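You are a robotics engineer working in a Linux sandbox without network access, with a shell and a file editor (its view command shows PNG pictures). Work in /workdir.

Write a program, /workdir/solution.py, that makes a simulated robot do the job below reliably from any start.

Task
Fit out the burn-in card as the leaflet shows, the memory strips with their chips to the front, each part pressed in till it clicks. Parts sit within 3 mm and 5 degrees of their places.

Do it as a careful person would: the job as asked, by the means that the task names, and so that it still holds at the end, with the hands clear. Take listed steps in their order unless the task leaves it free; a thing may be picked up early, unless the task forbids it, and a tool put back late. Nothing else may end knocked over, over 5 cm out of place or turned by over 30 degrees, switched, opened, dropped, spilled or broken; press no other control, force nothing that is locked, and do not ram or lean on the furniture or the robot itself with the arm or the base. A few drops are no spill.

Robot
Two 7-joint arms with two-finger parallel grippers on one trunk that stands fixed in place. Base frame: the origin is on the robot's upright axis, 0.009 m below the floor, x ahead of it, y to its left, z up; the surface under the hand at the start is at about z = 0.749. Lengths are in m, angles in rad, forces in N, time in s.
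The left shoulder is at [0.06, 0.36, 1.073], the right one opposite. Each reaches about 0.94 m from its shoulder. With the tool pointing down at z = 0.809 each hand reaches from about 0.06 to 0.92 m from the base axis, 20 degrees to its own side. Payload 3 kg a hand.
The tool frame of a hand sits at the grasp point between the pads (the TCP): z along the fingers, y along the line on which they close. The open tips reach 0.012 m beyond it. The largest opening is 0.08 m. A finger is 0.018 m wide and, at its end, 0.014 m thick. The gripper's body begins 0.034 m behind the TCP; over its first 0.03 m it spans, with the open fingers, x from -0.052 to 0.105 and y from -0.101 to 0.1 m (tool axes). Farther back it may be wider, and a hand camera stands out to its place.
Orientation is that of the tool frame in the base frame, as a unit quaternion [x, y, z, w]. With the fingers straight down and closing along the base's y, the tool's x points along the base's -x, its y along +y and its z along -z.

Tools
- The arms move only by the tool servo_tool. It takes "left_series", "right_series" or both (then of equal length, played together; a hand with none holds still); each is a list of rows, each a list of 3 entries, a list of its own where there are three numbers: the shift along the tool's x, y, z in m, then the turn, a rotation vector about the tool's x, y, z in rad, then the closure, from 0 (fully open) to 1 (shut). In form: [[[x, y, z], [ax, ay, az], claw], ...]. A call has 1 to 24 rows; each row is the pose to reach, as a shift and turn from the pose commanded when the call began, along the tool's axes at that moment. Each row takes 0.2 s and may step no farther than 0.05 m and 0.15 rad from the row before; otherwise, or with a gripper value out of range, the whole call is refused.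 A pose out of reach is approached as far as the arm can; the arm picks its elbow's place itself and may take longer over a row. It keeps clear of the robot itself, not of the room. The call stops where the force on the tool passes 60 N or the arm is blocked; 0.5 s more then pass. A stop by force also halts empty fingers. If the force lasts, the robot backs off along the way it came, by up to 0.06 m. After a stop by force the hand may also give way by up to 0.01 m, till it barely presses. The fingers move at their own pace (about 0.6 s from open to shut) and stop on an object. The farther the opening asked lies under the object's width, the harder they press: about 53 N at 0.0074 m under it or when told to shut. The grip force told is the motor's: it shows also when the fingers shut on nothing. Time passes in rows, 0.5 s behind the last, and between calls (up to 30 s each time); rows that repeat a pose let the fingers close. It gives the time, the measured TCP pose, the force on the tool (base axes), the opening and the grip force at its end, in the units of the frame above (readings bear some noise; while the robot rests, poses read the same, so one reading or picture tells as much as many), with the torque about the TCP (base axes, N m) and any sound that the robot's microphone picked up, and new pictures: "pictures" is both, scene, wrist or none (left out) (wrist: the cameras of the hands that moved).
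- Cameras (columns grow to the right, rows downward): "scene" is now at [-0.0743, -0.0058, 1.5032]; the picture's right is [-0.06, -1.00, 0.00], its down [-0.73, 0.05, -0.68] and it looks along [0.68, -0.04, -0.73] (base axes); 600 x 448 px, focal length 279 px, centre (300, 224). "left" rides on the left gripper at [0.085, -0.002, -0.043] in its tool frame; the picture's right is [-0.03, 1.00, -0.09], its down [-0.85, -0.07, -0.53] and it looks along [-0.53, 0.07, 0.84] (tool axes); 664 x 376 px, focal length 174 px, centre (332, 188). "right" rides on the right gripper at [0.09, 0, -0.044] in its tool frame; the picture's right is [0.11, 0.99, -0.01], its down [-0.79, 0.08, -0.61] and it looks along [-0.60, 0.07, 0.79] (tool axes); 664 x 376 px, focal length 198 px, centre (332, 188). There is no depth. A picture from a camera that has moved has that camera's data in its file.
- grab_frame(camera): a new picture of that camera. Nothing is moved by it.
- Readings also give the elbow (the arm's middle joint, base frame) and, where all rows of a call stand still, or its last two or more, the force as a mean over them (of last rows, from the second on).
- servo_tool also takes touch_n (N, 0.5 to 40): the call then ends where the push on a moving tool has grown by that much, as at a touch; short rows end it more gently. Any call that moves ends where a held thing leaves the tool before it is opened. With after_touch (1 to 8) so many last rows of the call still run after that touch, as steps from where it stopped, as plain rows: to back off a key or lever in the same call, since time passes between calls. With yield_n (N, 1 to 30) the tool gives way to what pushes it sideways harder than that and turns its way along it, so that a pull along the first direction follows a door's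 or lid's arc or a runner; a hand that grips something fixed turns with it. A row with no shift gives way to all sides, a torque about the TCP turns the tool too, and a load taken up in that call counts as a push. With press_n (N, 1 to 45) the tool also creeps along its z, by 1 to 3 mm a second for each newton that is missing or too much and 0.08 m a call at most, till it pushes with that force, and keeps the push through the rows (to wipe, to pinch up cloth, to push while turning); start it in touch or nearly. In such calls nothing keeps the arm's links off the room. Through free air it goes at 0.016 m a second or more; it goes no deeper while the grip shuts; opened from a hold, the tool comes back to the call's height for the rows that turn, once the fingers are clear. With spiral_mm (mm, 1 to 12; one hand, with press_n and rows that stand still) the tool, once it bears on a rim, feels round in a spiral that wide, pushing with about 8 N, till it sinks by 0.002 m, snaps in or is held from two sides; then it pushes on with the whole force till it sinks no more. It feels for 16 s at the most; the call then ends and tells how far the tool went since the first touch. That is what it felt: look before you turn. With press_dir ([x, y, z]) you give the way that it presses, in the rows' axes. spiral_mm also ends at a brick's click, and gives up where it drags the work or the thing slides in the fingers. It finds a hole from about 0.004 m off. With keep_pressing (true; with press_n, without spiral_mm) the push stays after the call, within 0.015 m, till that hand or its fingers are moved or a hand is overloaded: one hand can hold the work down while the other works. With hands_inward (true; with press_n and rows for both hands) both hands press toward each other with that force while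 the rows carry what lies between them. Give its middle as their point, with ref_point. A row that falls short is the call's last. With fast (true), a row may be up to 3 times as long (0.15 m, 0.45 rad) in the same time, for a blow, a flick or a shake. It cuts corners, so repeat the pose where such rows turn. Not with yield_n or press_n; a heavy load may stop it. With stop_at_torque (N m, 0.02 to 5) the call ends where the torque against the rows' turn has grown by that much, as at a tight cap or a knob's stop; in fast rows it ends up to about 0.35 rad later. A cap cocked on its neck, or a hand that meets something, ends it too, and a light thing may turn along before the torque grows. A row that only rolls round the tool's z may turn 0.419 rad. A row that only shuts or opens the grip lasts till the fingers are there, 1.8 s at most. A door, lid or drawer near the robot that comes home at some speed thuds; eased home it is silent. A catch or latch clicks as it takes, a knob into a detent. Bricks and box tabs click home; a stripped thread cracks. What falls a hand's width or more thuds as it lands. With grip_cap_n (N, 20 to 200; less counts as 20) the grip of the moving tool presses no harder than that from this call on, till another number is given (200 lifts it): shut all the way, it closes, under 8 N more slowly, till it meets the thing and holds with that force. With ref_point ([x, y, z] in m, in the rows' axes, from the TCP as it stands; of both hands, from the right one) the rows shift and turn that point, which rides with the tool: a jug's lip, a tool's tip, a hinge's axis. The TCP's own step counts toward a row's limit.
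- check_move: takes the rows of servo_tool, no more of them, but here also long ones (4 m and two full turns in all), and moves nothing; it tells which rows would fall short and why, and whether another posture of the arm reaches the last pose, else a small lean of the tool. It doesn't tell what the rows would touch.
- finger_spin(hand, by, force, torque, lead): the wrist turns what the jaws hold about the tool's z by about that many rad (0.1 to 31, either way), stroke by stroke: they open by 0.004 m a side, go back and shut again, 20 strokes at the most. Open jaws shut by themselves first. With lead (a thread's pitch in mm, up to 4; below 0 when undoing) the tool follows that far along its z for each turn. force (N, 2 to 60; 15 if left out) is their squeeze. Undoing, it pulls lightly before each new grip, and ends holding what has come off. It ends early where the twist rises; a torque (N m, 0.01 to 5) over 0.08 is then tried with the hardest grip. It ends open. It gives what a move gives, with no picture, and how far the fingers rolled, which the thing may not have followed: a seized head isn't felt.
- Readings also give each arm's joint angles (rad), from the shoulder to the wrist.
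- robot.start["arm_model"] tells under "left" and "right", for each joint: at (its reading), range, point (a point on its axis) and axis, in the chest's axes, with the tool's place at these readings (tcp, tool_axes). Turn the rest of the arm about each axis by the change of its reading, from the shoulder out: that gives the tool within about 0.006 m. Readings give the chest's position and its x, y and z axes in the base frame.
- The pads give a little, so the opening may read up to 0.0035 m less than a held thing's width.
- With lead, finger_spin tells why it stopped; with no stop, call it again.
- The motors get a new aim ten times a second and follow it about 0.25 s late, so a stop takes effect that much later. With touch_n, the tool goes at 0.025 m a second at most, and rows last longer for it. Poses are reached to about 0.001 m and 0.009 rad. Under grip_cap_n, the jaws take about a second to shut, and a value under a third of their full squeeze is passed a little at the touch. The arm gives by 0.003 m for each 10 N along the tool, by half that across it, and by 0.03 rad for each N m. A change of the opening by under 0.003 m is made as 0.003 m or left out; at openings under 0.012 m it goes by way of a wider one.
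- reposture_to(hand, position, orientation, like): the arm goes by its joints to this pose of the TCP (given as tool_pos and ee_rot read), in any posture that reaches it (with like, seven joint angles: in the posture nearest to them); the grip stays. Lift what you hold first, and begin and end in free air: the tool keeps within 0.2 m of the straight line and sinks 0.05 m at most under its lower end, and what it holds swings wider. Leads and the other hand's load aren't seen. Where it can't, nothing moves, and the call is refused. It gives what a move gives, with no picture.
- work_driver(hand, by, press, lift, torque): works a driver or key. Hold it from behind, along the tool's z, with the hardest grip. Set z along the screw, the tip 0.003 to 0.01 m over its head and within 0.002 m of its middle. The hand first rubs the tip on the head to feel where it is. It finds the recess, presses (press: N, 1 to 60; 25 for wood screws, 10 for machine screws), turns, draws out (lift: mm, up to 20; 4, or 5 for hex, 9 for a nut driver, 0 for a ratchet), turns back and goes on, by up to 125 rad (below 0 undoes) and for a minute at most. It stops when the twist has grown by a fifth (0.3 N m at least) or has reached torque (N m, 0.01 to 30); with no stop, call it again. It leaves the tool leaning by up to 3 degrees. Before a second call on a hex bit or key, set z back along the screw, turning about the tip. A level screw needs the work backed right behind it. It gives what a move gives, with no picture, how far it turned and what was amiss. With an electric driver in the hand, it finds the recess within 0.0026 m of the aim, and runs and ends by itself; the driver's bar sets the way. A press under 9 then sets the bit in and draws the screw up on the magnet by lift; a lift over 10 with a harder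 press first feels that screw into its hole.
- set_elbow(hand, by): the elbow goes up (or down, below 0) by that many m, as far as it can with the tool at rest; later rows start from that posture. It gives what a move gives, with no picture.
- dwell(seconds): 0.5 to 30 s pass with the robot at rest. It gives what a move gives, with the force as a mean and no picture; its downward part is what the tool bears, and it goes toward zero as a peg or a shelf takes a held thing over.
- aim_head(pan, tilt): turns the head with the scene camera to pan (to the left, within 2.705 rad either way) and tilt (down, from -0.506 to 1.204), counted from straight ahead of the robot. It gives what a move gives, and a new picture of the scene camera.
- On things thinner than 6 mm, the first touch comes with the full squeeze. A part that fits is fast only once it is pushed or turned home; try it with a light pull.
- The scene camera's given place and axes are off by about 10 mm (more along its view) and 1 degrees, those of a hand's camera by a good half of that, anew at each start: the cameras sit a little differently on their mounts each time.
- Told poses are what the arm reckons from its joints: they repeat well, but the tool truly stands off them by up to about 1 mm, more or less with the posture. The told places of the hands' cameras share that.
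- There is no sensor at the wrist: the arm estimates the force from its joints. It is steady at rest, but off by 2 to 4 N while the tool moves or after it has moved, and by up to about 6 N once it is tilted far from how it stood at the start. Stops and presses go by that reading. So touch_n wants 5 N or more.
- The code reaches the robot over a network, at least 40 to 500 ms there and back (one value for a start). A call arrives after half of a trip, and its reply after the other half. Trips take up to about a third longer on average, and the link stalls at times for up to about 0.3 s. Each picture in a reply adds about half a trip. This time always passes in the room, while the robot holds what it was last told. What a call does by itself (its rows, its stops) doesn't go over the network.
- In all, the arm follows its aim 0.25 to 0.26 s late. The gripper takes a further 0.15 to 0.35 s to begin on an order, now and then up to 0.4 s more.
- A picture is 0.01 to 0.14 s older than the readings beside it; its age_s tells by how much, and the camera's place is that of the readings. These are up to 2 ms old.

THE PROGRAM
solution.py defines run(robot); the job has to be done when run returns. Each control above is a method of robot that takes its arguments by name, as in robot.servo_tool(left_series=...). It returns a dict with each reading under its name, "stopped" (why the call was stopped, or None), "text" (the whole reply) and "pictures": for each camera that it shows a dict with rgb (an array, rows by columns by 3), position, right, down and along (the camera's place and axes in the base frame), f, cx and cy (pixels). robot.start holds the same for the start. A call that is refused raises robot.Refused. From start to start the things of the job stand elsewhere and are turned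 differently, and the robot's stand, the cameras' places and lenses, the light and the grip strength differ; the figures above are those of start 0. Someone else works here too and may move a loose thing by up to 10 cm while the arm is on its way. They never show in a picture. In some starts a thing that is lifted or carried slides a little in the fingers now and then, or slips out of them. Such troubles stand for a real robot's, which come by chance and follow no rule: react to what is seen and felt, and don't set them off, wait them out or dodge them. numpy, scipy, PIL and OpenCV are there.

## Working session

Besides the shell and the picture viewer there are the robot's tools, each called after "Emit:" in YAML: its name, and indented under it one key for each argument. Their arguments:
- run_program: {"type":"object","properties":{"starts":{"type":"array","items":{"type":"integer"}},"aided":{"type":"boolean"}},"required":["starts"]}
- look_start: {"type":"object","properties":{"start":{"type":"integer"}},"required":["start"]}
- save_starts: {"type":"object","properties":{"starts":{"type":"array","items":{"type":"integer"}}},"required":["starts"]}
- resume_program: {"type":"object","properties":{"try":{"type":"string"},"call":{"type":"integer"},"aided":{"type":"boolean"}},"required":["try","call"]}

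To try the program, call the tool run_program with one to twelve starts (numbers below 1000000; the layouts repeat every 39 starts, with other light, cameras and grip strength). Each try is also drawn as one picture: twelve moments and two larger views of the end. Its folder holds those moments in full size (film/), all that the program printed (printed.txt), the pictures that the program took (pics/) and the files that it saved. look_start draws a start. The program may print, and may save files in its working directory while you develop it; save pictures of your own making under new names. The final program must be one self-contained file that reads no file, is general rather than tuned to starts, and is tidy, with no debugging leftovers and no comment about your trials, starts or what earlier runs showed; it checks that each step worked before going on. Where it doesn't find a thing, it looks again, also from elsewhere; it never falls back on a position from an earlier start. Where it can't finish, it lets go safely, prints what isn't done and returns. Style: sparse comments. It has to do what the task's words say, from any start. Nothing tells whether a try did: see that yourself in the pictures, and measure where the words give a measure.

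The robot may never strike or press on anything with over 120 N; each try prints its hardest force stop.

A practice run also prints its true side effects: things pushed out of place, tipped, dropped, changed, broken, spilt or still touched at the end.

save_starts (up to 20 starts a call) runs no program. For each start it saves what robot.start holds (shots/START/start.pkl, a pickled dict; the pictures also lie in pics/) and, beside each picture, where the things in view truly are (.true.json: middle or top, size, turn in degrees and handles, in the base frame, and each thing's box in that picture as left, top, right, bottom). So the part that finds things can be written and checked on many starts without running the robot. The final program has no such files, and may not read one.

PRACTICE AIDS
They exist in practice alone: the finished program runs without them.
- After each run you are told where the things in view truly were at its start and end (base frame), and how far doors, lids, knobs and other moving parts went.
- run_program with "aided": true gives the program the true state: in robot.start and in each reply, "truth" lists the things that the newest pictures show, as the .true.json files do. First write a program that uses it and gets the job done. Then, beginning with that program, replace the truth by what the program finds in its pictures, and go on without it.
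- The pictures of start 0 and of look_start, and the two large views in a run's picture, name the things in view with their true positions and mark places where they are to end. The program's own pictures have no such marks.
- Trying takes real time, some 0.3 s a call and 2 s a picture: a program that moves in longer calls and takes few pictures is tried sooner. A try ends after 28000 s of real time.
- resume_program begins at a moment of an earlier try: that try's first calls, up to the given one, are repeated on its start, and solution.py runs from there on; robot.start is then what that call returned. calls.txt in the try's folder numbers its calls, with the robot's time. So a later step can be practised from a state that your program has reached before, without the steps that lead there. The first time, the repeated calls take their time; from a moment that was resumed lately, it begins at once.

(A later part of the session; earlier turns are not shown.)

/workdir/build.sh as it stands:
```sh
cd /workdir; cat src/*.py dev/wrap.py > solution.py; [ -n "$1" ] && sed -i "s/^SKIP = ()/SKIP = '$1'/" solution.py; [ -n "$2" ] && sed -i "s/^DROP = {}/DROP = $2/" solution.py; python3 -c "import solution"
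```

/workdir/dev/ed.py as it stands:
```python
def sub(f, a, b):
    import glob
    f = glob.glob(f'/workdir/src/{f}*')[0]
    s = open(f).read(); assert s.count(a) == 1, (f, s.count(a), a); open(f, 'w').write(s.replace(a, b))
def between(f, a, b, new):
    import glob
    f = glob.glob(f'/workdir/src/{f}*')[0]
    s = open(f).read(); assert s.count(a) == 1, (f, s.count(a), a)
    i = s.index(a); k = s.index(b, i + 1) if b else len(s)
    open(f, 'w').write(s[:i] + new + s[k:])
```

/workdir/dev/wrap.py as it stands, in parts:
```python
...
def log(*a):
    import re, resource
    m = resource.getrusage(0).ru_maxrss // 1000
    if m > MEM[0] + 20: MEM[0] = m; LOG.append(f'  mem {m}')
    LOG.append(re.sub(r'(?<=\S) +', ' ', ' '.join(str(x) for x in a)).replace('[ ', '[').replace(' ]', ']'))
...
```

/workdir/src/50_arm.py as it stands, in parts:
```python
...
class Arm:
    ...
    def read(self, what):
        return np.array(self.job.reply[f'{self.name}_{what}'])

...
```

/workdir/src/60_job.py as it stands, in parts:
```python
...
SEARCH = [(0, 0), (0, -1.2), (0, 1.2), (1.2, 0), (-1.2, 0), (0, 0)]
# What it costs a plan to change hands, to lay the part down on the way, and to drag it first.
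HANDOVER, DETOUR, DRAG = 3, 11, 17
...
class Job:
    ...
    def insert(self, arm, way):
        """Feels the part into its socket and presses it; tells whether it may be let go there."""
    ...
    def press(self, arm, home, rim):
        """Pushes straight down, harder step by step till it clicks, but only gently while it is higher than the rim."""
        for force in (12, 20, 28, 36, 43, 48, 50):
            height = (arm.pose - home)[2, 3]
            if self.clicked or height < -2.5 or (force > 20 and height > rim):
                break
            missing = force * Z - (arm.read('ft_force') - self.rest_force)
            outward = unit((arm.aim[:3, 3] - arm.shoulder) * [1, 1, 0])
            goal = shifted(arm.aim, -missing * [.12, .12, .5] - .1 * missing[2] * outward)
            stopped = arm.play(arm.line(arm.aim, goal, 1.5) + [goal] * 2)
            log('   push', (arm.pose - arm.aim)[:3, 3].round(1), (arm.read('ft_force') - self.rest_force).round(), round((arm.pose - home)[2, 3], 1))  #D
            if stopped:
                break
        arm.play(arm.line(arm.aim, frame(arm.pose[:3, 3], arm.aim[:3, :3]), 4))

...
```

Emit:
run_program:
  starts: [30,69,50,53]
  aided: true

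```text
start 30: the program ran to its end; ended at 1365 s after 833 calls; force stops 0; side effects: none; picture: runs/043_start30/film.png
truly, at the start (base frame, m): memory strip middle [0.611, 0.141, 0.756], turned -24.0 degrees; memory strip middle [0.602, 0.122, 0.756], turned 156.0 degrees; memory strip middle [0.593, 0.102, 0.756], turned 156.0 degrees; memory strip middle [0.584, 0.082, 0.756], turned 156.0 degrees; flash carrier middle [0.749, -0.378, 0.747], turned 79.0 degrees; flash carrier middle [0.715, 0.101, 0.747], turned -114.0 degrees; heat sink middle [0.453, -0.057, 0.747], turned 98.0 degrees; orange relay middle [0.56, -0.244, 0.749], turned 162.0 degrees; blade fuse middle [0.56, -0.333, 0.738], turned -4.0 degrees; bias link middle [0.67, -0.275, 0.747], turned -41.0 degrees; bias link middle [0.418, -0.343, 0.741], turned -136.0 degrees; plug holder middle [0.593, -0.268, 0.744], turned -92.0 degrees; scorched contact block middle [0.537, -0.446, 0.75], turned -97.0 degrees; cube sensor middle [0.627, 0.219, 0.753], turned -97.0 degrees; round sensor middle [0.633, 0.269, 0.759], turned -97.0 degrees; spare part pad middle [0.537, -0.446, 0.739], turned -97.0 degrees
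truly, at the end (base frame, m): memory strip middle [0.667, -0.077, 0.765], turned -96.0 degrees; memory strip middle [0.644, -0.075, 0.765], turned -97.0 degrees; memory strip middle [0.621, -0.072, 0.765], turned -97.0 degrees; memory strip middle [0.69, -0.08, 0.765], turned -96.0 degrees; flash carrier middle [0.578, -0.063, 0.761], turned 84.0 degrees; flash carrier middle [0.584, -0.017, 0.761], turned 83.0 degrees; heat sink middle [0.573, -0.11, 0.761], turned 83.0 degrees; orange relay middle [0.67, -0.176, 0.764], turned -96.0 degrees; blade fuse middle [0.61, -0.169, 0.76], turned -96.0 degrees; blade fuse middle [0.635, -0.172, 0.76], turned 84.0 degrees; bias link middle [0.583, -0.16, 0.762], turned 84.0 degrees; bias link middle [0.556, -0.157, 0.762], turned 84.0 degrees; socket thumb nut middle [0.597, -0.608, 0.797], turned -118.0 degrees; scorched contact block middle [0.537, -0.446, 0.75], turned -97.0 degrees; spare part pad middle [0.537, -0.446, 0.739], turned -97.0 degrees; pressure plate middle [0.58, -0.64, 0.785], turned -118.0 degrees
fitted 12 calls 833 pics 197 mem 593 cpu 117 []

start 69: the program ran to its end; ended at 1719 s after 1001 calls; force stops 1, the hardest at 60 N; side effects: none; picture: runs/043_start69/film.png
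truly, at the start (base frame, m): memory strip middle [0.611, 0.141, 0.756], turned -24.0 degrees; memory strip middle [0.602, 0.122, 0.756], turned 156.0 degrees; memory strip middle [0.593, 0.102, 0.756], turned 156.0 degrees; memory strip middle [0.584, 0.081, 0.756], turned 156.0 degrees; flash carrier middle [0.749, -0.378, 0.747], turned 79.0 degrees; flash carrier middle [0.716, 0.101, 0.747], turned -114.0 degrees; heat sink middle [0.453, -0.057, 0.747], turned 98.0 degrees; orange relay middle [0.56, -0.244, 0.749], turned 162.0 degrees; blade fuse middle [0.56, -0.333, 0.738], turned -4.0 degrees; blade fuse middle [0.48, -0.312, 0.738], turned -96.0 degrees; bias link middle [0.67, -0.275, 0.747], turned -41.0 degrees; bias link middle [0.418, -0.343, 0.741], turned -136.0 degrees; cube sensor middle [0.627, 0.219, 0.753], turned -97.0 degrees; memory strip holder middle [0.597, 0.111, 0.744], turned -114.0 degrees; round sensor middle [0.633, 0.269, 0.759], turned -97.0 degrees; clamp thumb nut middle [0.682, 0.21, 0.752], turned -97.0 degrees
truly, at the end (base frame, m): memory strip middle [0.643, -0.075, 0.765], turned -97.0 degrees; memory strip middle [0.62, -0.072, 0.765], turned -97.0 degrees; memory strip middle [0.666, -0.077, 0.765], turned -96.0 degrees; memory strip middle [0.689, -0.08, 0.765], turned -97.0 degrees; flash carrier middle [0.583, -0.017, 0.761], turned 83.0 degrees; flash carrier middle [0.578, -0.063, 0.761], turned -97.0 degrees; heat sink middle [0.573, -0.109, 0.761], turned 84.0 degrees; orange relay middle [0.67, -0.176, 0.764], turned -95.0 degrees; blade fuse middle [0.635, -0.172, 0.76], turned -97.0 degrees; blade fuse middle [0.61, -0.169, 0.76], turned 83.0 degrees; bias link middle [0.555, -0.157, 0.762], turned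 -97.0 degrees; bias link middle [0.582, -0.16, 0.762], turned 84.0 degrees; socket thumb nut middle [0.596, -0.608, 0.797], turned -118.0 degrees; scorched contact block middle [0.537, -0.446, 0.75], turned -97.0 degrees; spare part pad middle [0.537, -0.446, 0.739], turned -97.0 degrees; pressure plate middle [0.58, -0.641, 0.785], turned -118.0 degrees
fitted 12 calls 1001 pics 220 mem 611 cpu 129 ["it can't be fitted as it is held", "it can't be fitted as it is held"]

start 50: the program ran to its end; ended at 1503 s after 944 calls; force stops 0; side effects: none; picture: runs/043_start50/film.png
truly, at the start (base frame, m): memory strip middle [0.692, 0.255, 0.77], turned -166.0 degrees; memory strip middle [0.698, 0.232, 0.77], turned -166.0 degrees; memory strip middle [0.703, 0.209, 0.77], turned -166.0 degrees; memory strip middle [0.725, 0.182, 0.77], turned -167.0 degrees; flash carrier middle [0.779, -0.225, 0.76], turned -166.0 degrees; flash carrier middle [0.571, 0.019, 0.76], turned 144.0 degrees; heat sink middle [0.701, -0.131, 0.766], turned -172.0 degrees; orange relay middle [0.661, -0.235, 0.76], turned 1.0 degrees; blade fuse middle [0.818, -0.277, 0.751], turned 163.0 degrees; blade fuse middle [0.903, -0.145, 0.751], turned -49.0 degrees; bias link middle [0.651, -0.133, 0.761], turned -167.0 degrees; bias link middle [0.53, -0.13, 0.753], turned -69.0 degrees; cube sensor middle [0.564, 0.321, 0.765], turned -76.0 degrees; clamp thumb nut middle [0.618, 0.333, 0.763], turned -76.0 degrees; spacer sleeve middle [0.674, 0.348, 0.788], turned -76.0 degrees; round sensor middle [0.552, 0.37, 0.769], turned -76.0 degrees
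truly, at the end (base frame, m): memory strip middle [0.697, 0.036, 0.78], turned -77.0 degrees; memory strip middle [0.746, 0.048, 0.78], turned -77.0 degrees; memory strip middle [0.722, 0.042, 0.781], turned -77.0 degrees; memory strip middle [0.77, 0.053, 0.78], turned -77.0 degrees; flash carrier middle [0.651, 0.03, 0.776], turned 103.0 degrees; flash carrier middle [0.64, 0.078, 0.776], turned 103.0 degrees; heat sink middle [0.663, -0.019, 0.776], turned -77.0 degrees; orange relay middle [0.785, -0.051, 0.779], turned -77.0 degrees; blade fuse middle [0.748, -0.06, 0.774], turned 103.0 degrees; blade fuse middle [0.722, -0.066, 0.774], turned 103.0 degrees; bias link middle [0.663, -0.073, 0.777], turned 103.0 degrees; bias link middle [0.69, -0.067, 0.777], turned 103.0 degrees; fixture plate middle [0.536, 0.535, 0.802], turned -37.0 degrees; round sensor middle [0.552, 0.37, 0.769], turned -76.0 degrees; clamp thumb nut middle [0.605, 0.385, 0.763], turned -76.0 degrees; spacer sleeve middle [0.662, 0.398, 0.788], turned -76.0 degrees
fitted 12 calls 944 pics 217 mem 627 cpu 126 ['it has to be laid in the open first']

start 53: the program ran to its end; ended at 1660 s after 974 calls; force stops 1, the hardest at 95 N; side effects: none; picture: runs/043_start53/film.png
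truly, at the start (base frame, m): memory strip middle [0.755, 0.323, 0.753], turned -169.0 degrees; memory strip middle [0.76, 0.3, 0.753], turned -169.0 degrees; memory strip middle [0.764, 0.276, 0.753], turned -169.0 degrees; memory strip middle [0.768, 0.253, 0.753], turned -169.0 degrees; flash carrier middle [0.885, -0.135, 0.743], turned 62.0 degrees; flash carrier middle [0.579, -0.22, 0.743], turned -90.0 degrees; heat sink middle [0.842, -0.226, 0.743], turned -144.0 degrees; orange relay middle [0.675, -0.126, 0.746], turned -71.0 degrees; blade fuse middle [0.781, -0.219, 0.734], turned -167.0 degrees; blade fuse middle [0.568, -0.156, 0.734], turned 136.0 degrees; bias link middle [0.729, -0.209, 0.736], turned 159.0 degrees; bias link middle [0.701, -0.078, 0.742], turned 27.0 degrees; scorched contact block middle [0.719, -0.312, 0.745], turned -134.0 degrees; spare part pad middle [0.719, -0.312, 0.735]; socket thumb nut middle [0.726, -0.437, 0.79], turned -72.0 degrees; plug holder middle [0.72, -0.126, 0.739], turned -92.0 degrees
truly, at the end (base frame, m): memory strip middle [0.746, 0.091, 0.763], turned -93.0 degrees; memory strip middle [0.696, 0.093, 0.763], turned -93.0 degrees; memory strip middle [0.721, 0.092, 0.764], turned -93.0 degrees; memory strip middle [0.771, 0.089, 0.763], turned -93.0 degrees; flash carrier middle [0.65, 0.1, 0.758], turned 87.0 degrees; flash carrier middle [0.653, 0.149, 0.758], turned -93.0 degrees; heat sink middle [0.648, 0.05, 0.758], turned 87.0 degrees; orange relay middle [0.756, -0.015, 0.762], turned -93.0 degrees; blade fuse middle [0.692, -0.011, 0.757], turned 87.0 degrees; blade fuse middle [0.718, -0.013, 0.757], turned 87.0 degrees; bias link middle [0.661, -0.004, 0.759], turned 87.0 degrees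; bias link middle [0.633, -0.002, 0.759], turned 87.0 degrees; fixture plate middle [0.611, 0.578, 0.792], turned -83.0 degrees; clamp thumb nut middle [0.647, 0.424, 0.748], turned -72.0 degrees; spacer sleeve middle [0.705, 0.443, 0.773], turned -72.0 degrees; socket thumb nut middle [0.726, -0.437, 0.79], turned -72.0 degrees
fitted 12 calls 974 pics 226 mem 660 cpu 135 ['its holder came along with it', "it can't be fitted as it is held"]
```

```bash
cd /workdir && for r in 53 69; do echo == $r; grep -v "reposture\|->\|mem" runs/043_start$r/log.txt | grep -n -B14 -A10 '^!.*force' | cut -c1-250; done
```

```text
== 53
208-  pick right 9.4 w 31 tilt 40 grip [0. 3.36 10.23] off [0.1 -0.3 0.3] yaw -0 tilt 0/0
209-  confirm [0.07 0.07 -0.06 -0.1] 0.97
210-  down False 0.0 [-1.8 -1. 0.]
211-  closed 31.0 30.1 42.1 [-1.7 -0.6 -0.7]
212-  seat cost [inf 4.79]
213-  track [0.05 -0.16 -0.66 -0.23] [0.48 0.47 0.47 0.48]
214-  track [-0.15 -0.13 -0.11 0.05] [0.48 0.48 0.48 0.48]
215-  touch (0, 0) [-0.3 0.4 3.4 -0. -0.2 0.2] [1. -2.4 6.7] off [0.1 -0.5 -0.1] yaw -0 tilt 0/0
216-   push [-0. 1. 6.] [1. -2. 12.] 3.3
217-   push [0.5 1.8 10.2] [1. -3. 18.] 3.3
218-   push [1.1 2.7 15.] [-0. -4. 27.] 3.3
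219-   push [1.8 3.7 19.5] [1. -4. 35.] 3.3
220-   push [2.3 4.6 23.3] [2. -3. 40.] 3.2
221-  heard snap
222:! right [643. 95. 748.] stopped in row 5 (right hand): the force on the tool passed its limit at 95 N (the readings are from after the stop); the commanded pose is now the measured one []
223-   push [0. 0. 0.] [2. -2. 5.] -0.7
224-  pressed True [0.1 -0.4 -0.7 0.2 -0.3 0.1]
225-  fitted off [-0.2 -0. -0.6] yaw 0 tilt 0/0
226-sink (24, -52, 5.9) t 1208.5
227-  locate [839.44 -222.59 742.62] 0.63 off [2.6 -3.4 0.4] yaw 1 tilt 0/0
228-  pick right 3.7 w 28 tilt 10 grip [0. 1.39 7.88] off [2.6 -3.4 0.4] yaw 1 tilt 0/0
229-  confirm [0.25 0.18 0.03 0.04] 0.7
230-  down False 0.0 [0.3 0. -0.6]
231-  closed 28.0 27.9 41.6 [-0.1 -0.5 0.2]
232-  seat cost [1.48 1.8]
== 69
241-  closed 8.4 7.0 64.7 [3.2 1.8 0.4]
242-  seat cost [inf 1.2]
243-  track [-0.71 0.39 0.07 -0.09] [0.57 0.57 0.55 0.57]
244-  track [0.11 -0.14 -0.48 0.12] [0.47 0.48 0.48 0.48]
245-  touch (0, 0) [1.3 0.6 9.9 -0.2 -0.1 0.] [1.7 1.2 2.3] off [0.7 -0.1 -1.5] yaw 0 tilt 1/0
246-  touch (0, -1.2) [0.1 0.7 9.3 -0.2 -0.1 0.] [2.1 1.2 3.8] off [0.9 -0.2 -0.9] yaw 0 tilt 1/0
247-  touch (0, 1.2) [1.6 0.6 10.2 -0.2 -0.1 0.] [-0.1 1.9 3.7] off [0.4 -1.1 -0.8] yaw 0 tilt 1/0
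248-  touch (1.2, 0) [0.1 -1.1 9.9 -0.2 -0.1 0.] [0. -0.9 1.7] off [0.9 -0.4 -0.5] yaw 0 tilt 1/0
249-  touch (-1.2, 0) [1.2 0.7 9.4 -0.2 -0.1 0.] [0.3 -0.8 2.5] off [0.8 -0.2 -1.] yaw 0 tilt 1/0
250-  touch (0, 0) [0.6 0.2 10.6 -0.2 -0.1 0.] [0.4 -0.3 0.4] off [0.4 -0.7 -1.2] yaw 0 tilt 1/0
251-   push [1.8 0.2 4.] [0. 2. 7.] 8.8
252-   push [2.2 -1.2 9.7] [-1. 1. 16.] 7.9
253-   push [3. -1.7 13.2] [0. -0. 22.] 5.5
254-  heard snap
255:! left [577. -157. 759.] stopped in row 5 (left hand): the force on the tool passed its limit at 60 N (the readings are from after the stop); the commanded pose is now the measured one []
256-   push [0. 0. 0.] [1. -2. 2.] 1.5
257-  pressed True [0.3 0.8 1.5 -0.4 -0.4 0.1]
258-  fitted off [1.1 0.5 0.5] yaw 0 tilt 1/0
259-link (77, -64, 9.5) t 1548.1
260-  locate [665.31 -278.35 746.86] 0.84 off [1.8 -0. 0.1] yaw -0 tilt 94/90
261-  pick right 9.8 w 27 tilt 10 grip [0. 14.28 -2.52] off [1.8 -0. 0.1] yaw -0 tilt 94/90
262-  confirm [-0.26 -0.03 -0.13 -0.44] 0.87
263-  down False 0.0 [-0.6 -2.6 -1.8]
264-  closed 27.0 25.2 64.8 [-0.5 -2.8 -2.4]
265-  seat cost [inf inf]
```

```bash
cd /workdir && cat > /tmp/p.py <<'EOF'
import glob,re,collections
import numpy as np
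rows=[]
for f in sorted(glob.glob('runs/*/log.txt')):
    L=open(f).read().split('\n'); kind=None; pushes=[]; stop=0; tilt=None
    for l in L:
        m=re.match(r'(strip|relay|fuse|flash|sink|link) \(',l)
        if m: kind=m[1]
        if l.startswith('  pick'):
            m=re.search(r'tilt (\d+)',l); tilt=m and m[1]
        if l.startswith('  taker'): tilt='h'+l.split('] [')[-1]
        if l.startswith('  touch'): pushes=[]; stop=0
        m=re.match(r'\s+push \[(.*)\] \[(.*)\] (\S+)',l)
        if m: pushes.append((float(m[1].split()[2]),float(m[2].split()[2]),float(m[3])))
        m=re.search(r'limit at (\d+) N',l)
        if m: stop=int(m[1])
        if l.startswith('  pressed') and len(pushes)>1:
            rows.append((kind,pushes[-2][1],pushes[-2][2],pushes[-1][2],pushes[-1][1],stop,l.split()[1],tilt,f[5:-8]))
for k in ('strip','relay','fuse','flash','sink','link'):
    r=[x for x in rows if x[0]==k]
    print(k,len(r),'force before last push pct',np.percentile([x[1] for x in r],[10,50,75,90,100]))
    for x in sorted(r,key=lambda x:-x[1]-x[5])[:7]: print('   ',x[1:])
EOF
python3 /tmp/p.py
```

```text
strip 157 force before last push pct [ 7.  11.  16.  24.4 48. ]
    (33.0, 7.3, -0.2, -5.0, 103, 'False', '0', '025_start17')
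    (25.0, 11.6, 6.6, -3.0, 92, 'False', 'h-0.34 0. -0.94]', '025_start17')
    (33.0, 1.6, -1.6, 2.0, 60, 'True', '4', '019_start3')
    (33.0, 3.3, 0.1, 2.0, 60, 'True', '0', '022_start3')
    (48.0, 4.8, 4.8, 49.0, 0, 'False', '2', '019_start3')
    (47.0, 6.3, 6.3, 48.0, 0, 'False', '10', '027_start46')
    (46.0, 4.3, 4.2, 50.0, 0, 'True', '21', '019_start3')
relay 49 force before last push pct [ 9. 25. 33. 45. 48.]
    (34.0, 3.7, -0.7, 1.0, 69, 'True', '10', '021_start3')
    (48.0, 5.3, 5.3, 49.0, 0, 'False', 'h0. -0.17 -0.98]', '030_start49')
    (48.0, 4.6, 4.6, 47.0, 0, 'False', 'h0. -0.17 -0.98]', '043_start53')
    (46.0, 1.0, 1.1, 48.0, 0, 'False', 'h0. 0. -1.]', '022_start3')
    (46.0, 1.9, 1.9, 48.0, 0, 'False', 'h-0.17 0. -0.98]', '024_start14')
    (45.0, 0.3, -0.2, 50.0, 0, 'False', 'h0. 0. -1.]', '024_start13')
    (45.0, 0.6, -10.7, 33.0, 0, 'False', '54', '031_start51')
fuse 86 force before last push pct [10.   19.   32.75 35.   53.  ]
    (32.0, 5.7, 1.4, 1.0, 75, 'True', 'h0. 0. -1.]', '031_start52')
    (18.0, 6.6, 1.7, -1.0, 69, 'True', 'h0. 0. -1.]', '030_start49')
    (18.0, 4.0, -0.8, 2.0, 60, 'True', 'h0. 0. -1.]', '023_start11')
    (53.0, -0.9, -0.9, 44.0, 0, 'False', 'h0. -0.34 -0.94]', '024_start13')
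    (47.0, -1.0, -1.1, 48.0, 0, 'False', 'h0. 0. -1.]', '023_start7')
    (47.0, -0.2, -0.2, 50.0, 0, 'False', 'h0. -0.34 -0.94]', '024_start13')
    (47.0, 0.7, 0.7, 50.0, 0, 'False', '18', '030_start49')
flash 66 force before last push pct [10. 20. 28. 34. 40.]
    (40.0, 3.2, -0.7, 5.0, 95, 'True', '40', '043_start53')
    (39.0, 1.0, -0.5, 44.0, 0, 'True', '0', '023_start11')
    (36.0, -0.9, -7.9, 36.0, 0, 'True', '10', '030_start40')
    (35.0, 0.5, -1.2, 38.0, 0, 'True', '10', '023_start9')
    (35.0, -0.4, -1.1, 40.0, 0, 'True', '10', '035_start24')
    (35.0, -0.2, -1.0, 40.0, 0, 'True', '20', '043_start69')
    (34.0, 1.4, -0.0, 39.0, 0, 'True', 'h0. 0. -1.]', '023_start9')
sink 44 force before last push pct [10.  26.  33.5 45.6 51. ]
    (51.0, -1.2, -1.2, 46.0, 0, 'False', '13', '034_start20')
    (49.0, -0.1, -0.1, 49.0, 0, 'False', '15', '034_start23')
    (49.0, -0.7, -0.7, 48.0, 0, 'False', '10', '043_start53')
    (48.0, -0.2, -0.2, 49.0, 0, 'False', '20', '029_start19')
    (48.0, 0.3, 0.0, 50.0, 0, 'False', '15', '034_start23')
    (40.0, -2.0, -2.9, 44.0, 0, 'True', '0', '043_start50')
    (36.0, -0.7, -1.6, 41.0, 0, 'True', '10', '024_start12')
link 48 force before last push pct [ 6.   14.5  18.25 24.9  51.  ]
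    (22.0, 5.5, 1.5, 2.0, 60, 'True', 'h0. 0. -1.]', '043_start69')
    (51.0, 1.1, 1.1, 48.0, 0, 'False', 'h0. -0.17 -0.98]', '029_start15')
    (34.0, 0.3, -0.5, 41.0, 0, 'True', 'h0. 0. -1.]', '031_start53')
    (33.0, 0.6, -0.2, 41.0, 0, 'True', 'h0. 0. -1.]', '043_start53')
    (28.0, 4.4, 0.6, 31.0, 0, 'True', 'h0. -0.17 -0.98]', '029_start19')
    (27.0, 2.2, 0.3, 31.0, 0, 'True', 'h0. 0. -1.]', '031_start52')
    (24.0, 0.2, -0.4, 33.0, 0, 'True', 'h0. 0. -1.]', '023_start9')
```

```bash
cd /workdir && cat > /tmp/p.py <<'EOF'
import glob,re,collections
import numpy as np
for f in sorted(glob.glob('runs/*/log.txt')):
    if int(f[5:8])<23: continue
    L=open(f).read().split('\n'); kind=None; pushes=[]; stop=0; tips=False
    for l in L:
        m=re.match(r'(strip|relay|fuse|flash|sink|link) \(',l)
        if m: kind=m[1]
        if l.startswith('  touch'): pushes=[]; stop=0; tips=False
        if l.startswith('  fingertips'): pushes=[]; stop=0; tips=True
        m=re.match(r'\s+push \[(.*)\] \[(.*)\] (\S+)',l)
        if m: pushes.append((int(float(m[2].split()[2])),float(m[3])))
        m=re.search(r'limit at (\d+) N',l)
        if m: stop=int(m[1])
        if pushes and (l.startswith('  pressed') or (tips and l.startswith(('  fitted','TROUBLE')))):
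            F=(12,20,28,36,43,48,50,50)
            worst=max([F[k+1]*h for k,(_,h) in enumerate(pushes[:-1]) if k>0],default=0)
            if worst>110 or tips: print(f[5:-8],kind,'TIPS' if tips else '',round(worst),' '.join(f'{a}@{b}' for a,b in pushes),stop or '',l.split()[0 if tips else 1])
            pushes=[]
EOF
python3 /tmp/p.py
```

```text
023_start11 fuse  118 9@4.3 17@4.2 23@2.8  True
023_start11 fuse  112 9@4.0 18@4.0 2@-0.8 60 True
023_start9 strip  112 11@5.1 15@4.0 17@0.9  True
023_start9 strip  227 9@6.7 17@6.5 26@6.3 25@0.5  True
023_start9 strip  154 8@6.6 16@5.5 21@3.1 30@1.3  True
024_start12 fuse  125 11@3.0 19@2.9 25@2.9 34@2.9 30@-2.5  True
024_start13 relay TIPS 18 10@0.7 19@0.6 25@0.5 34@0.4 41@-0.6  fitted
024_start13 fuse TIPS 0 -1@-7.0  TROUBLE
024_start13 fuse TIPS 0 0@-5.7  TROUBLE
024_start14 relay  302 8@11.0 16@10.8 18@5.6 8@-8.5  False
024_start14 relay TIPS 52 9@1.5 18@1.4 23@1.4 34@1.2 39@0.4  fitted
024_start9 strip  115 10@5.2 13@4.1 19@0.4  True
024_start9 strip  140 12@6.1 16@5.0 18@1.5  True
024_start9 relay TIPS 0 1@-7.2  TROUBLE
025_start17 strip  314 9@7.8 17@7.6 28@7.5 33@7.3 -5@-0.2 103 False
025_start17 strip  418 11@11.7 18@11.7 25@11.6 -3@6.6 92 False
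025_start18 strip  151 6@6.1 14@5.4 23@3.4 28@0.4  True
025_start18 strip  248 3@9.5 13@7.4 23@6.9 22@1.8  True
025_start18 strip  140 7@7.2 16@5.0 21@1.8  True
026_start51 strip  160 10@7.0 16@5.7 18@2.0  True
027_start46 strip  315 10@6.5 17@6.4 25@6.3 32@6.3 39@6.4 47@6.3 48@6.3  False
027_start46 strip  137 9@6.4 14@4.9 20@1.2  True
027_start46 strip  148 9@5.5 16@5.3 16@-0.3  True
027_start46 strip  162 10@6.3 17@5.8 24@4.4 28@0.3  True
028_start56 strip  137 10@5.6 17@4.9 16@0.9  True
029_start15 fuse  119 9@3.5 16@3.4 25@3.3 33@2.3  True
029_start15 fuse  181 13@4.4 19@4.4 29@4.3 35@4.2 39@3.2  True
029_start15 link  284 13@7.0 22@6.9 28@6.7 36@6.6 33@1.2 51@1.1 48@1.1  False
029_start15 link TIPS 0 11@2.6 15@-0.4  fitted
029_start16 relay  130 10@3.8 19@3.7 24@3.6 29@0.3  True
029_start19 sink TIPS 0 10@-1.2  fitted
029_start19 link  158 10@7.6 14@4.6 28@4.4 31@0.6  True
029_start19 link  182 11@8.4 15@6.5 19@1.5  True
030_start18 strip  148 9@6.1 16@5.3 22@3.5 27@0.1  True
030_start18 strip  160 8@7.4 14@5.7 18@1.9  True
030_start18 strip  129 8@5.5 14@4.6 18@0.1  True
030_start49 relay  265 9@5.2 21@5.3 26@5.3 36@5.3 41@5.3 48@5.3 49@5.3  False
030_start49 fuse TIPS 13 11@0.3 18@0.2 27@0.0 35@0.3 42@-1.0  fitted
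030_start49 fuse  185 12@6.8 18@6.6 -1@1.7 69 True
031_start39 strip  143 9@6.5 14@5.1 22@3.9 29@0.6  True
031_start39 strip  250 9@5.0 19@5.0 26@5.0 34@5.0 42@5.0 46@5.0 50@5.0  False
031_start39 fuse  133 9@3.4 20@3.3 26@3.2 32@3.1 38@1.9  True
031_start51 strip  112 10@5.1 16@4.0 19@0.0  True
031_start51 strip  118 10@5.4 15@4.2 19@0.6  True
031_start51 strip  162 9@7.5 14@5.8 22@3.1  True
031_start51 strip  140 10@6.1 18@5.0 18@1.3  True
031_start51 relay  130 11@4.4 16@4.1 24@3.6 29@2.9 37@0.9 45@0.6 33@-10.7  False
031_start51 fuse  137 10@4.3 17@3.9 25@3.8 18@-5.9  True
031_start51 sink TIPS -3 11@-0.1 18@-0.1 27@-0.2 34@-0.4 40@-1.4  fitted
031_start52 fuse  245 11@5.8 18@5.8 28@5.7 32@5.7 1@1.4 75 True
032_start41 strip  129 9@6.4 14@4.6 17@0.4  True
032_start47 strip  162 10@5.0 19@5.0 25@4.5 29@1.1  True
033_start80 strip  194 10@5.6 18@5.5 23@5.4 24@-0.0  True
034_start20 relay  120 10@3.5 17@3.4 26@3.3 32@2.8 40@2.2  True
034_start20 flash  144 12@4.0 20@4.0 27@4.0 27@0.1  True
034_start20 sink TIPS 65 12@1.7 17@1.6 28@1.4 34@1.5 44@1.3 46@1.3 51@1.2  fitted
034_start22 strip  151 9@7.2 15@5.4 21@2.0  True
034_start22 strip  143 10@7.6 14@5.1 24@3.3  True
034_start22 sink TIPS 14 12@0.5 22@0.4 27@0.4 34@0.3 43@-0.5  fitted
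034_start22 link  202 11@7.3 19@7.2 10@-1.6  True
034_start23 strip  190 12@7.2 18@6.8 16@2.0  True
034_start23 sink TIPS 6 10@0.3 19@0.2 28@0.1 35@-0.0 42@-0.8  fitted
035_start25 strip  157 9@7.4 11@5.6 18@1.6  True
035_start25 strip  115 10@5.5 18@3.7 23@3.2 28@-0.3  True
035_start25 strip  162 11@5.8 18@5.8 18@-0.2  True
035_start25 link  160 9@7.3 14@5.7 17@1.0  True
035_start25 link  148 11@8.1 16@5.3 18@0.4  True
035_start26 link  146 7@7.2 15@5.2 20@0.8  True
035_start27 strip  191 9@5.3 18@5.3 26@5.3 25@-0.3  True
035_start27 strip  187 9@5.5 19@5.4 25@5.2 26@-0.0  True
035_start27 fuse  176 8@4.4 18@4.3 25@4.1 33@4.1 33@-0.4  True
035_start27 flash  112 9@3.8 18@3.4 26@3.1 28@-0.2  True
035_start27 link  193 9@7.6 15@6.9 21@4.4 28@0.7  True
035_start27 link  157 7@8.2 16@5.6 17@1.0  True
037_start56 strip  123 10@5.6 16@4.4 18@0.6  True
043_start30 link  216 8@9.0 16@7.7 19@3.9  True
043_start50 strip TIPS 118 8@4.4 18@4.2 19@0.7  fitted
043_start50 strip  120 9@5.5 15@4.3 19@0.8  True
043_start53 relay  230 9@4.9 17@4.9 24@4.9 33@4.8 39@4.7 48@4.6 47@4.6  False
043_start53 fuse  110 9@2.7 18@2.6 24@2.5 33@2.5 40@2.3 45@1.2  True
043_start53 flash  154 12@3.3 18@3.3 27@3.3 35@3.3 40@3.2 5@-0.7 95 True
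043_start69 link  221 7@8.8 16@7.9 22@5.5 2@1.5 60 True
043_start69 link  123 7@6.7 15@4.4 16@-0.1  True
```

```bash
cd /workdir && python3 - <<'EOF'
import sys; sys.path.insert(0,'dev')
from ed import *
sub('60', '''# What it costs a plan to change hands''', '''# Forces of the pushes, each with the greatest height from which a part may be let shoot home under it.
PUSHES = [(12, 20), (20, 20), (28, 9), (36, 6.6), (43, 4.3), (48, 2.6), (50, 2.2)]
# What it costs a plan to change hands''')
sub('60', '''        for force in (12, 20, 28, 36, 43, 48, 50):
            height = (arm.pose - home)[2, 3]
            if self.clicked or height < -2.5 or (force > 20 and height > rim):''', '''        for force, highest in PUSHES:
            height = (arm.pose - home)[2, 3]
            if self.clicked or not -2.5 < height < highest or (force > 20 and height > rim):''')
EOF
for r in 69 53; do echo == $r; grep -v "reposture\|->\|mem\|push\|track\|confirm\|  down" runs/043_start$r/log.txt | grep -n -B7 -A5 '^TROUBLE' | cut -c1-170; done; grep -v "reposture\|->\|mem" runs/043_start50/log.txt | grep -B14 -A6 fingertips | cut -c1-170
```

```text
== 69
47-  strip [0.8 -0. -0.5 -0. -0. 0.3] 0.65 off [1. -0.1 0.5] yaw 0 tilt 1/0
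48-  rack [595.39 109.05] 0.67
49-  pick right 18.3 w 2 tilt 10 grip [28.74 0. 21.31] off [1. -0.1 0.5] yaw 0 tilt 1/0
50-  closed 2.2 1.1 65.0 [-0.5 -1.3 0.2]
51-  change 0.0062
52-  seat cost [inf]
53-  offers [None, None, None, None, None, None] 0
54:TROUBLE it can't be fitted as it is held
55-strip (-22, 20, 8.1) t 510.2
56-  locate [341.29 -73.07 736.51] 0.86 off [1.7 0.1 1.4] yaw 0 tilt 90/90
57-  pick left 8.4 w 28 tilt 0 grip [-45. 11.2 0.] off [1.7 0.1 1.4] yaw 0 tilt 90/90
58-  closed 28.0 27.8 18.1 [-3. 3.8 11.1]
59-  seat cost [inf]
--
110-  fitted off [1.3 0.5 1.6] yaw 0 tilt 0/0
111-fuse (83, -5, 7.8) t 979.5
112-  locate [475.93 -312.06 738.34] 0.7 off [1. 0.4 -0.2] yaw 0 tilt 87/87
113-  pick right 12.1 w 17 tilt 13 grip [0. 10.54 2.2] off [1. 0.4 -0.2] yaw 0 tilt 87/87
114-  closed 17.0 16.3 65.1 [-4. -2.3 8.]
115-  seat cost [inf inf]
116-  offers [None, None, None, None, None, None] 0
117:TROUBLE it can't be fitted as it is held
118-fuse (83, -5, 7.8) t 1032.9
119-  locate [356.8 -94.77 737.97] 0.65 off [0.5 0.2 0.2] yaw -0 tilt 87/87
120-  pick left 9.0 w 17 tilt 3 grip [0. -10. -10.] off [0.5 0.2 0.2] yaw -0 tilt 87/87
121-  closed 17.0 15.2 65.2 [0.1 2.5 7.7]
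122-  seat cost [inf inf]
== 53
32-  strip [-0.6 -0.4 -2.2 0. -0. -0.1] 0.56 off [0.4 0.1 -0.2] yaw -0 tilt 1/0
33-  strip [-0.3 0.4 -2.2 0. -0. -0.2] 0.55 off [-0.2 0.4 -0.3] yaw -0 tilt 1/0
34-  strip [0.2 -0.4 -2.3 0. -0. -0.4] 0.61 off [-0.1 -0.5 -0.2] yaw 0 tilt 1/0
35-  rack [761.93 286.76] 0.76
36-  pick left 1.8 w 2 tilt 0 grip [0. 0. 10.] off [-0.2 0.4 -0.3] yaw -0 tilt 1/0
37-  closed 2.4 2.2 42.1 [1.7 0. 1.6]
38-  change 0.0502
39:TROUBLE its holder came along with it
40-strip (-22, 45, 8.1) t 369.6
41-  strip [-0.2 0. -2.3 -0. -0. -0.2] 0.61 off [0.6 0.5 -0.2] yaw -0 tilt 2/0
42-  strip [0.1 0.2 -2.2 -0. -0. -0.1] 0.64 off [0.5 -0.8 -0.2] yaw -0 tilt 3/0
43-  strip [0.5 0.5 -2.1 -0. -0. -0.1] 0.6 off [-0.1 0.4 -0.4] yaw -0 tilt 1/0
44-  rack [761.98 286.92] 0.75
--
156-  touch (1.2, 0) [-0.4 -1.8 3.3 0. -0.4 0.] [-1.8 -0.9 6.1] off [-5.1 -0.1 -0.4] yaw 0 tilt 1/0
157-  touch (-1.2, 0) [0.4 1.2 3.1 0.1 -0.3 0.] [-1. -0.6 6.9] off [-4.9 -0.1 -0.2] yaw 0 tilt 1/0
158-  touch (0, 0) [-0.4 -0.4 3.1 0. -0.4 0.] [-2.4 -0.9 6.2] off [-5.1 0.5 -0.2] yaw 0 tilt 1/0
159-  pressed False [1.2 -0.4 -0.5 0.2 -0.5 -0.]
160-  held right [6. -0.1 -2.6 1. 8.9 0.4] 0.57 off [0.1 -0. -0.8] yaw 1 tilt 71/72
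161-  seat cost [inf inf]
162-  offers [None, None, None, None, None, None] 0
163:TROUBLE it can't be fitted as it is held
164-sink (24, -52, 5.9) t 1342.8
165-  locate [515.22 79.88 742.94] 0.79 off [-0.2 0.1 0.1] yaw -0 tilt 0/0
166-  pick right 1.4 w 28 tilt 0 grip [0. 0. 8.] off [-0.2 0.1 0.1] yaw -0 tilt 0/0
167-  closed 28.0 27.2 42.1 [0.8 -0.6 -0.9]
168-  seat cost [0.93 inf]
  rack [700.3 219.83] 0.68
  locate [724.54 182.62 770.45] 0.52 off [0.4 -0.5 -0.5] yaw 0 tilt 5/4
  pick left 3.0 w 2 tilt 11 grip [-2.38 0. 13.49] off [0.4 -0.5 -0.5] yaw 0 tilt 5/4
  confirm [0.02 0.19 0.02 -0.18] 0.72
  down False 0.0 [1. -1. 2.8]
  closed 2.4 2.0 43.1 [0.7 -1.1 2.6]
  change 0.0045
  seat cost [0.95]
  track [-0.16 -0.39 -0.05 -0.06] [0.58 0.58 0.58 0.58]
  track [-0.02 0.13 0.23 0.01] [0.55 0.55 0.55 0.55]
  touch (0, 0) [-0.9 0.6 9.9 -0.1 0. -0.3] [0. 0.9 -1.9] off [1.1 -0.9 -4.5] yaw 0 tilt 1/0
   push [0.6 0.2 6.8] [-4. 1. 8.] 9.7
   push [2.1 -0.2 11.3] [-3. 1. 14.] 8.3
  pressed False [-1. 0.9 8.3 -0.4 -0. -0.1]
  fingertips 4.560359358901906
   push [1.7 -0.2 5.2] [0. -0. 8.] 4.4
   push [2.7 -0.6 10.8] [-0. 1. 18.] 4.2
  heard snap
   push [2.9 -1.5 12.4] [-0. 1. 19.] 0.7
  fitted off [-0.8 -0.3 0.4] yaw 0 tilt 1/0
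strip (-22, 45, 8.1) t 325.1
```

```bash
cd /workdir && bash build.sh "relay fuse flash sink link" "{'strip':6,'most':1,'over':1}"
```

```text
(no output)
```

Emit:
run_program:
  starts: [42,44,59,66]
  aided: true

```text
start 42: the program ran to its end; ended at 1091 s after 687 calls; force stops 0; side effects: none; picture: runs/044_start42/film.png
truly, at the start (base frame, m): memory strip middle [0.518, 0.22, 0.767], turned 169.0 degrees; memory strip middle [0.513, 0.198, 0.767], turned 169.0 degrees; memory strip middle [0.509, 0.176, 0.767], turned 169.0 degrees; memory strip middle [0.504, 0.152, 0.767], turned -11.0 degrees; flash carrier middle [0.419, -0.098, 0.758], turned 91.0 degrees; flash carrier middle [0.721, -0.049, 0.758], turned -74.0 degrees; heat sink middle [0.749, -0.334, 0.758], turned -145.0 degrees; orange relay middle [0.403, -0.29, 0.755], turned 127.0 degrees; blade fuse middle [0.754, -0.083, 0.749], turned 2.0 degrees; bias link middle [0.608, -0.227, 0.757], turned 64.0 degrees; bias link middle [0.453, -0.169, 0.752], turned 138.0 degrees; spacer sleeve middle [0.599, 0.303, 0.787], turned -98.0 degrees; spacer sleeve middle [0.606, 0.355, 0.787], turned -98.0 degrees; clamp thumb nut middle [0.541, 0.31, 0.763], turned -98.0 degrees; memory strip holder middle [0.511, 0.186, 0.755], turned -101.0 degrees; cube sensor middle [0.485, 0.32, 0.765], turned -98.0 degrees
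truly, at the end (base frame, m): memory strip middle [0.644, 0.013, 0.777], turned -90.0 degrees; memory strip middle [0.597, 0.013, 0.777], turned -90.0 degrees; memory strip middle [0.62, 0.013, 0.777], turned -90.0 degrees; memory strip middle [0.667, 0.013, 0.777], turned -90.0 degrees; flash carrier middle [0.419, -0.098, 0.758], turned 91.0 degrees; flash carrier middle [0.721, -0.049, 0.758], turned -74.0 degrees; heat sink middle [0.749, -0.334, 0.758], turned -145.0 degrees; orange relay middle [0.403, -0.29, 0.755], turned 127.0 degrees; blade fuse middle [0.754, -0.083, 0.749], turned 2.0 degrees; blade fuse middle [0.465, -0.106, 0.749], turned -178.0 degrees; bias link middle [0.608, -0.227, 0.757], turned 64.0 degrees; bias link middle [0.453, -0.169, 0.752], turned 138.0 degrees; socket thumb nut middle [0.58, -0.489, 0.81], turned -72.0 degrees; pressure plate middle [0.592, -0.525, 0.798], turned -72.0 degrees; socket thumb nut middle [0.604, -0.561, 0.81], turned -72.0 degrees; guide frame middle [0.592, -0.525, 0.784], turned -72.0 degrees
fitted 4 calls 685 pics 216 mem 612 cpu 130 ['it slipped out of the fingers', 'it slipped out of the fingers']

start 44: the program ran to its end; ended at 1071 s after 715 calls; force stops 0; side effects: none; picture: runs/044_start44/film.png
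truly, at the start (base frame, m): memory strip middle [0.686, 0.318, 0.768], turned 177.0 degrees; memory strip middle [0.684, 0.294, 0.768], turned 177.0 degrees; memory strip middle [0.683, 0.271, 0.768], turned 177.0 degrees; memory strip middle [0.682, 0.247, 0.768], turned 177.0 degrees; flash carrier middle [0.706, -0.233, 0.757], turned 52.0 degrees; flash carrier middle [0.839, 0.016, 0.757], turned -135.0 degrees; heat sink middle [0.793, -0.068, 0.757], turned -132.0 degrees; orange relay middle [0.782, -0.198, 0.754], turned 66.0 degrees; blade fuse middle [0.655, -0.229, 0.749], turned -115.0 degrees; blade fuse middle [0.689, -0.309, 0.749], turned -143.0 degrees; bias link middle [0.645, -0.079, 0.757], turned -16.0 degrees; bias link middle [0.589, -0.207, 0.751], turned -17.0 degrees; scorched contact block middle [0.585, -0.287, 0.76], turned -99.0 degrees; plug holder middle [0.652, -0.133, 0.754], turned -100.0 degrees; spare part pad middle [0.585, -0.287, 0.749], turned -99.0 degrees; memory strip holder middle [0.684, 0.281, 0.755], turned -93.0 degrees
truly, at the end (base frame, m): memory strip middle [0.737, 0.081, 0.777], turned -98.0 degrees; memory strip middle [0.713, 0.085, 0.777], turned -98.0 degrees; memory strip middle [0.688, 0.088, 0.777], turned -98.0 degrees; memory strip middle [0.762, 0.078, 0.777], turned -98.0 degrees; flash carrier middle [0.706, -0.233, 0.757], turned 52.0 degrees; flash carrier middle [0.839, 0.016, 0.757], turned -135.0 degrees; heat sink middle [0.793, -0.068, 0.757], turned -132.0 degrees; orange relay middle [0.782, -0.198, 0.754], turned 66.0 degrees; blade fuse middle [0.655, -0.229, 0.749], turned -115.0 degrees; blade fuse middle [0.689, -0.309, 0.749], turned -143.0 degrees; bias link middle [0.645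, -0.079, 0.757], turned -16.0 degrees; bias link middle [0.589, -0.207, 0.751], turned -17.0 degrees; socket thumb nut middle [0.58, -0.45, 0.805], turned -154.0 degrees; pressure plate middle [0.612, -0.434, 0.794], turned -154.0 degrees; guide frame middle [0.612, -0.434, 0.781], turned -154.0 degrees; socket thumb nut middle [0.644, -0.419, 0.805], turned -154.0 degrees
fitted 4 calls 713 pics 219 mem 572 cpu 121 ['it slipped out of the fingers', 'it has to be laid in the open first', 'it slipped out of the fingers', 'it slipped out of the fingers']

start 59: the program ran to its end; ended at 1844 s after 1131 calls; force stops 0; side effects: none; picture: runs/044_start59/film.png
truly, at the start (base frame, m): memory strip middle [0.776, 0.18, 0.764], turned -16.0 degrees; memory strip middle [0.77, 0.158, 0.764], turned -16.0 degrees; memory strip middle [0.763, 0.136, 0.764], turned -16.0 degrees; memory strip middle [0.757, 0.114, 0.764], turned -16.0 degrees; flash carrier middle [0.617, -0.279, 0.759], turned -72.0 degrees; flash carrier middle [0.833, -0.042, 0.754], turned 97.0 degrees; heat sink middle [0.564, -0.279, 0.757], turned 62.0 degrees; orange relay middle [0.806, -0.319, 0.751], turned 11.0 degrees; blade fuse middle [0.578, -0.141, 0.745], turned -5.0 degrees; blade fuse middle [0.53, -0.229, 0.745], turned -111.0 degrees; bias link middle [0.552, -0.03, 0.747], turned -15.0 degrees; bias link middle [0.746, -0.333, 0.752], turned 4.0 degrees; plug holder middle [0.671, -0.283, 0.751], turned -86.0 degrees; cube sensor middle [0.706, 0.274, 0.76], turned -102.0 degrees; scorched contact block middle [0.598, -0.404, 0.757], turned -54.0 degrees; spare part pad middle [0.598, -0.404, 0.746]
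truly, at the end (base frame, m): memory strip middle [0.76, -0.011, 0.773], turned -82.0 degrees; memory strip middle [0.737, -0.014, 0.773], turned -82.0 degrees; memory strip middle [0.713, -0.017, 0.773], turned -83.0 degrees; memory strip middle [0.689, -0.02, 0.774], turned -83.0 degrees; flash carrier middle [0.617, -0.279, 0.759], turned -72.0 degrees; flash carrier middle [0.833, -0.042, 0.754], turned 97.0 degrees; heat sink middle [0.564, -0.279, 0.757], turned 62.0 degrees; orange relay middle [0.806, -0.319, 0.751], turned 11.0 degrees; blade fuse middle [0.578, -0.141, 0.745], turned -5.0 degrees; blade fuse middle [0.53, -0.229, 0.745], turned -111.0 degrees; bias link middle [0.552, -0.03, 0.747], turned -15.0 degrees; bias link middle [0.746, -0.333, 0.752], turned 4.0 degrees; socket thumb nut middle [0.548, -0.53, 0.802], turned -142.0 degrees; socket thumb nut middle [0.492, -0.575, 0.802], turned -142.0 degrees; pressure plate middle [0.52, -0.553, 0.791], turned -142.0 degrees; guide frame middle [0.52, -0.553, 0.778], turned -142.0 degrees
fitted 4 calls 1128 pics 356 mem 615 cpu 274 ['it slipped out of the fingers', 'it slipped out of the fingers', 'it had to be drawn into the open first', 'it slipped out of the fingers', "it wasn't found where a hand can take it", "it wasn't found where a hand can take it", 'it had to be drawn into the open first']

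start 66: the program ran to its end; ended at 1607 s after 1018 calls; force stops 0; side effects: none; picture: runs/044_start66/film.png
truly, at the start (base frame, m): memory strip middle [0.619, 0.237, 0.759], turned -180.0 degrees; memory strip middle [0.619, 0.215, 0.759], turned -180.0 degrees; memory strip middle [0.619, 0.192, 0.759], turned -180.0 degrees; memory strip middle [0.619, 0.17, 0.759], turned -180.0 degrees; flash carrier middle [0.799, -0.266, 0.755], turned -56.0 degrees; flash carrier middle [0.496, -0.099, 0.749], turned -115.0 degrees; heat sink middle [0.613, -0.291, 0.749], turned 149.0 degrees; orange relay middle [0.848, -0.045, 0.746], turned -31.0 degrees; blade fuse middle [0.818, -0.319, 0.745], turned -178.0 degrees; blade fuse middle [0.578, -0.001, 0.741], turned 36.0 degrees; bias link middle [0.553, -0.098, 0.743], turned 27.0 degrees; bias link middle [0.561, 0.04, 0.743], turned 116.0 degrees; memory strip holder middle [0.619, 0.202, 0.747], turned -90.0 degrees; cube sensor middle [0.575, 0.317, 0.755], turned -98.0 degrees; clamp thumb nut middle [0.632, 0.307, 0.754], turned -98.0 degrees; round sensor middle [0.582, 0.369, 0.759], turned -98.0 degrees
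truly, at the end (base frame, m): memory strip middle [0.713, 0.033, 0.768], turned -101.0 degrees; memory strip middle [0.736, 0.029, 0.768], turned -101.0 degrees; memory strip middle [0.759, 0.025, 0.769], turned -101.0 degrees; memory strip middle [0.782, 0.02, 0.769], turned -101.0 degrees; flash carrier middle [0.799, -0.266, 0.755], turned -56.0 degrees; flash carrier middle [0.496, -0.099, 0.749], turned -115.0 degrees; heat sink middle [0.613, -0.291, 0.749], turned 149.0 degrees; orange relay middle [0.848, -0.045, 0.746], turned -31.0 degrees; blade fuse middle [0.578, -0.001, 0.741], turned 36.0 degrees; bias link middle [0.553, -0.098, 0.743], turned 27.0 degrees; bias link middle [0.559, 0.041, 0.743], turned 116.0 degrees; fixture plate middle [0.573, 0.521, 0.791], turned -71.0 degrees; clamp thumb nut middle [0.64, 0.363, 0.754], turned -98.0 degrees; socket thumb nut middle [0.739, -0.488, 0.805], turned -48.0 degrees; clamp bar middle [0.697, 0.515, 0.747], turned -74.0 degrees; peg board middle [0.636, 0.335, 0.75], turned -98.0 degrees
fitted 4 calls 1014 pics 286 mem 602 cpu 165 ['it slipped out of the fingers', 'the arm was held up', 'it slipped out of the fingers', 'it slipped out of the fingers', 'it slipped out of the fingers']
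```

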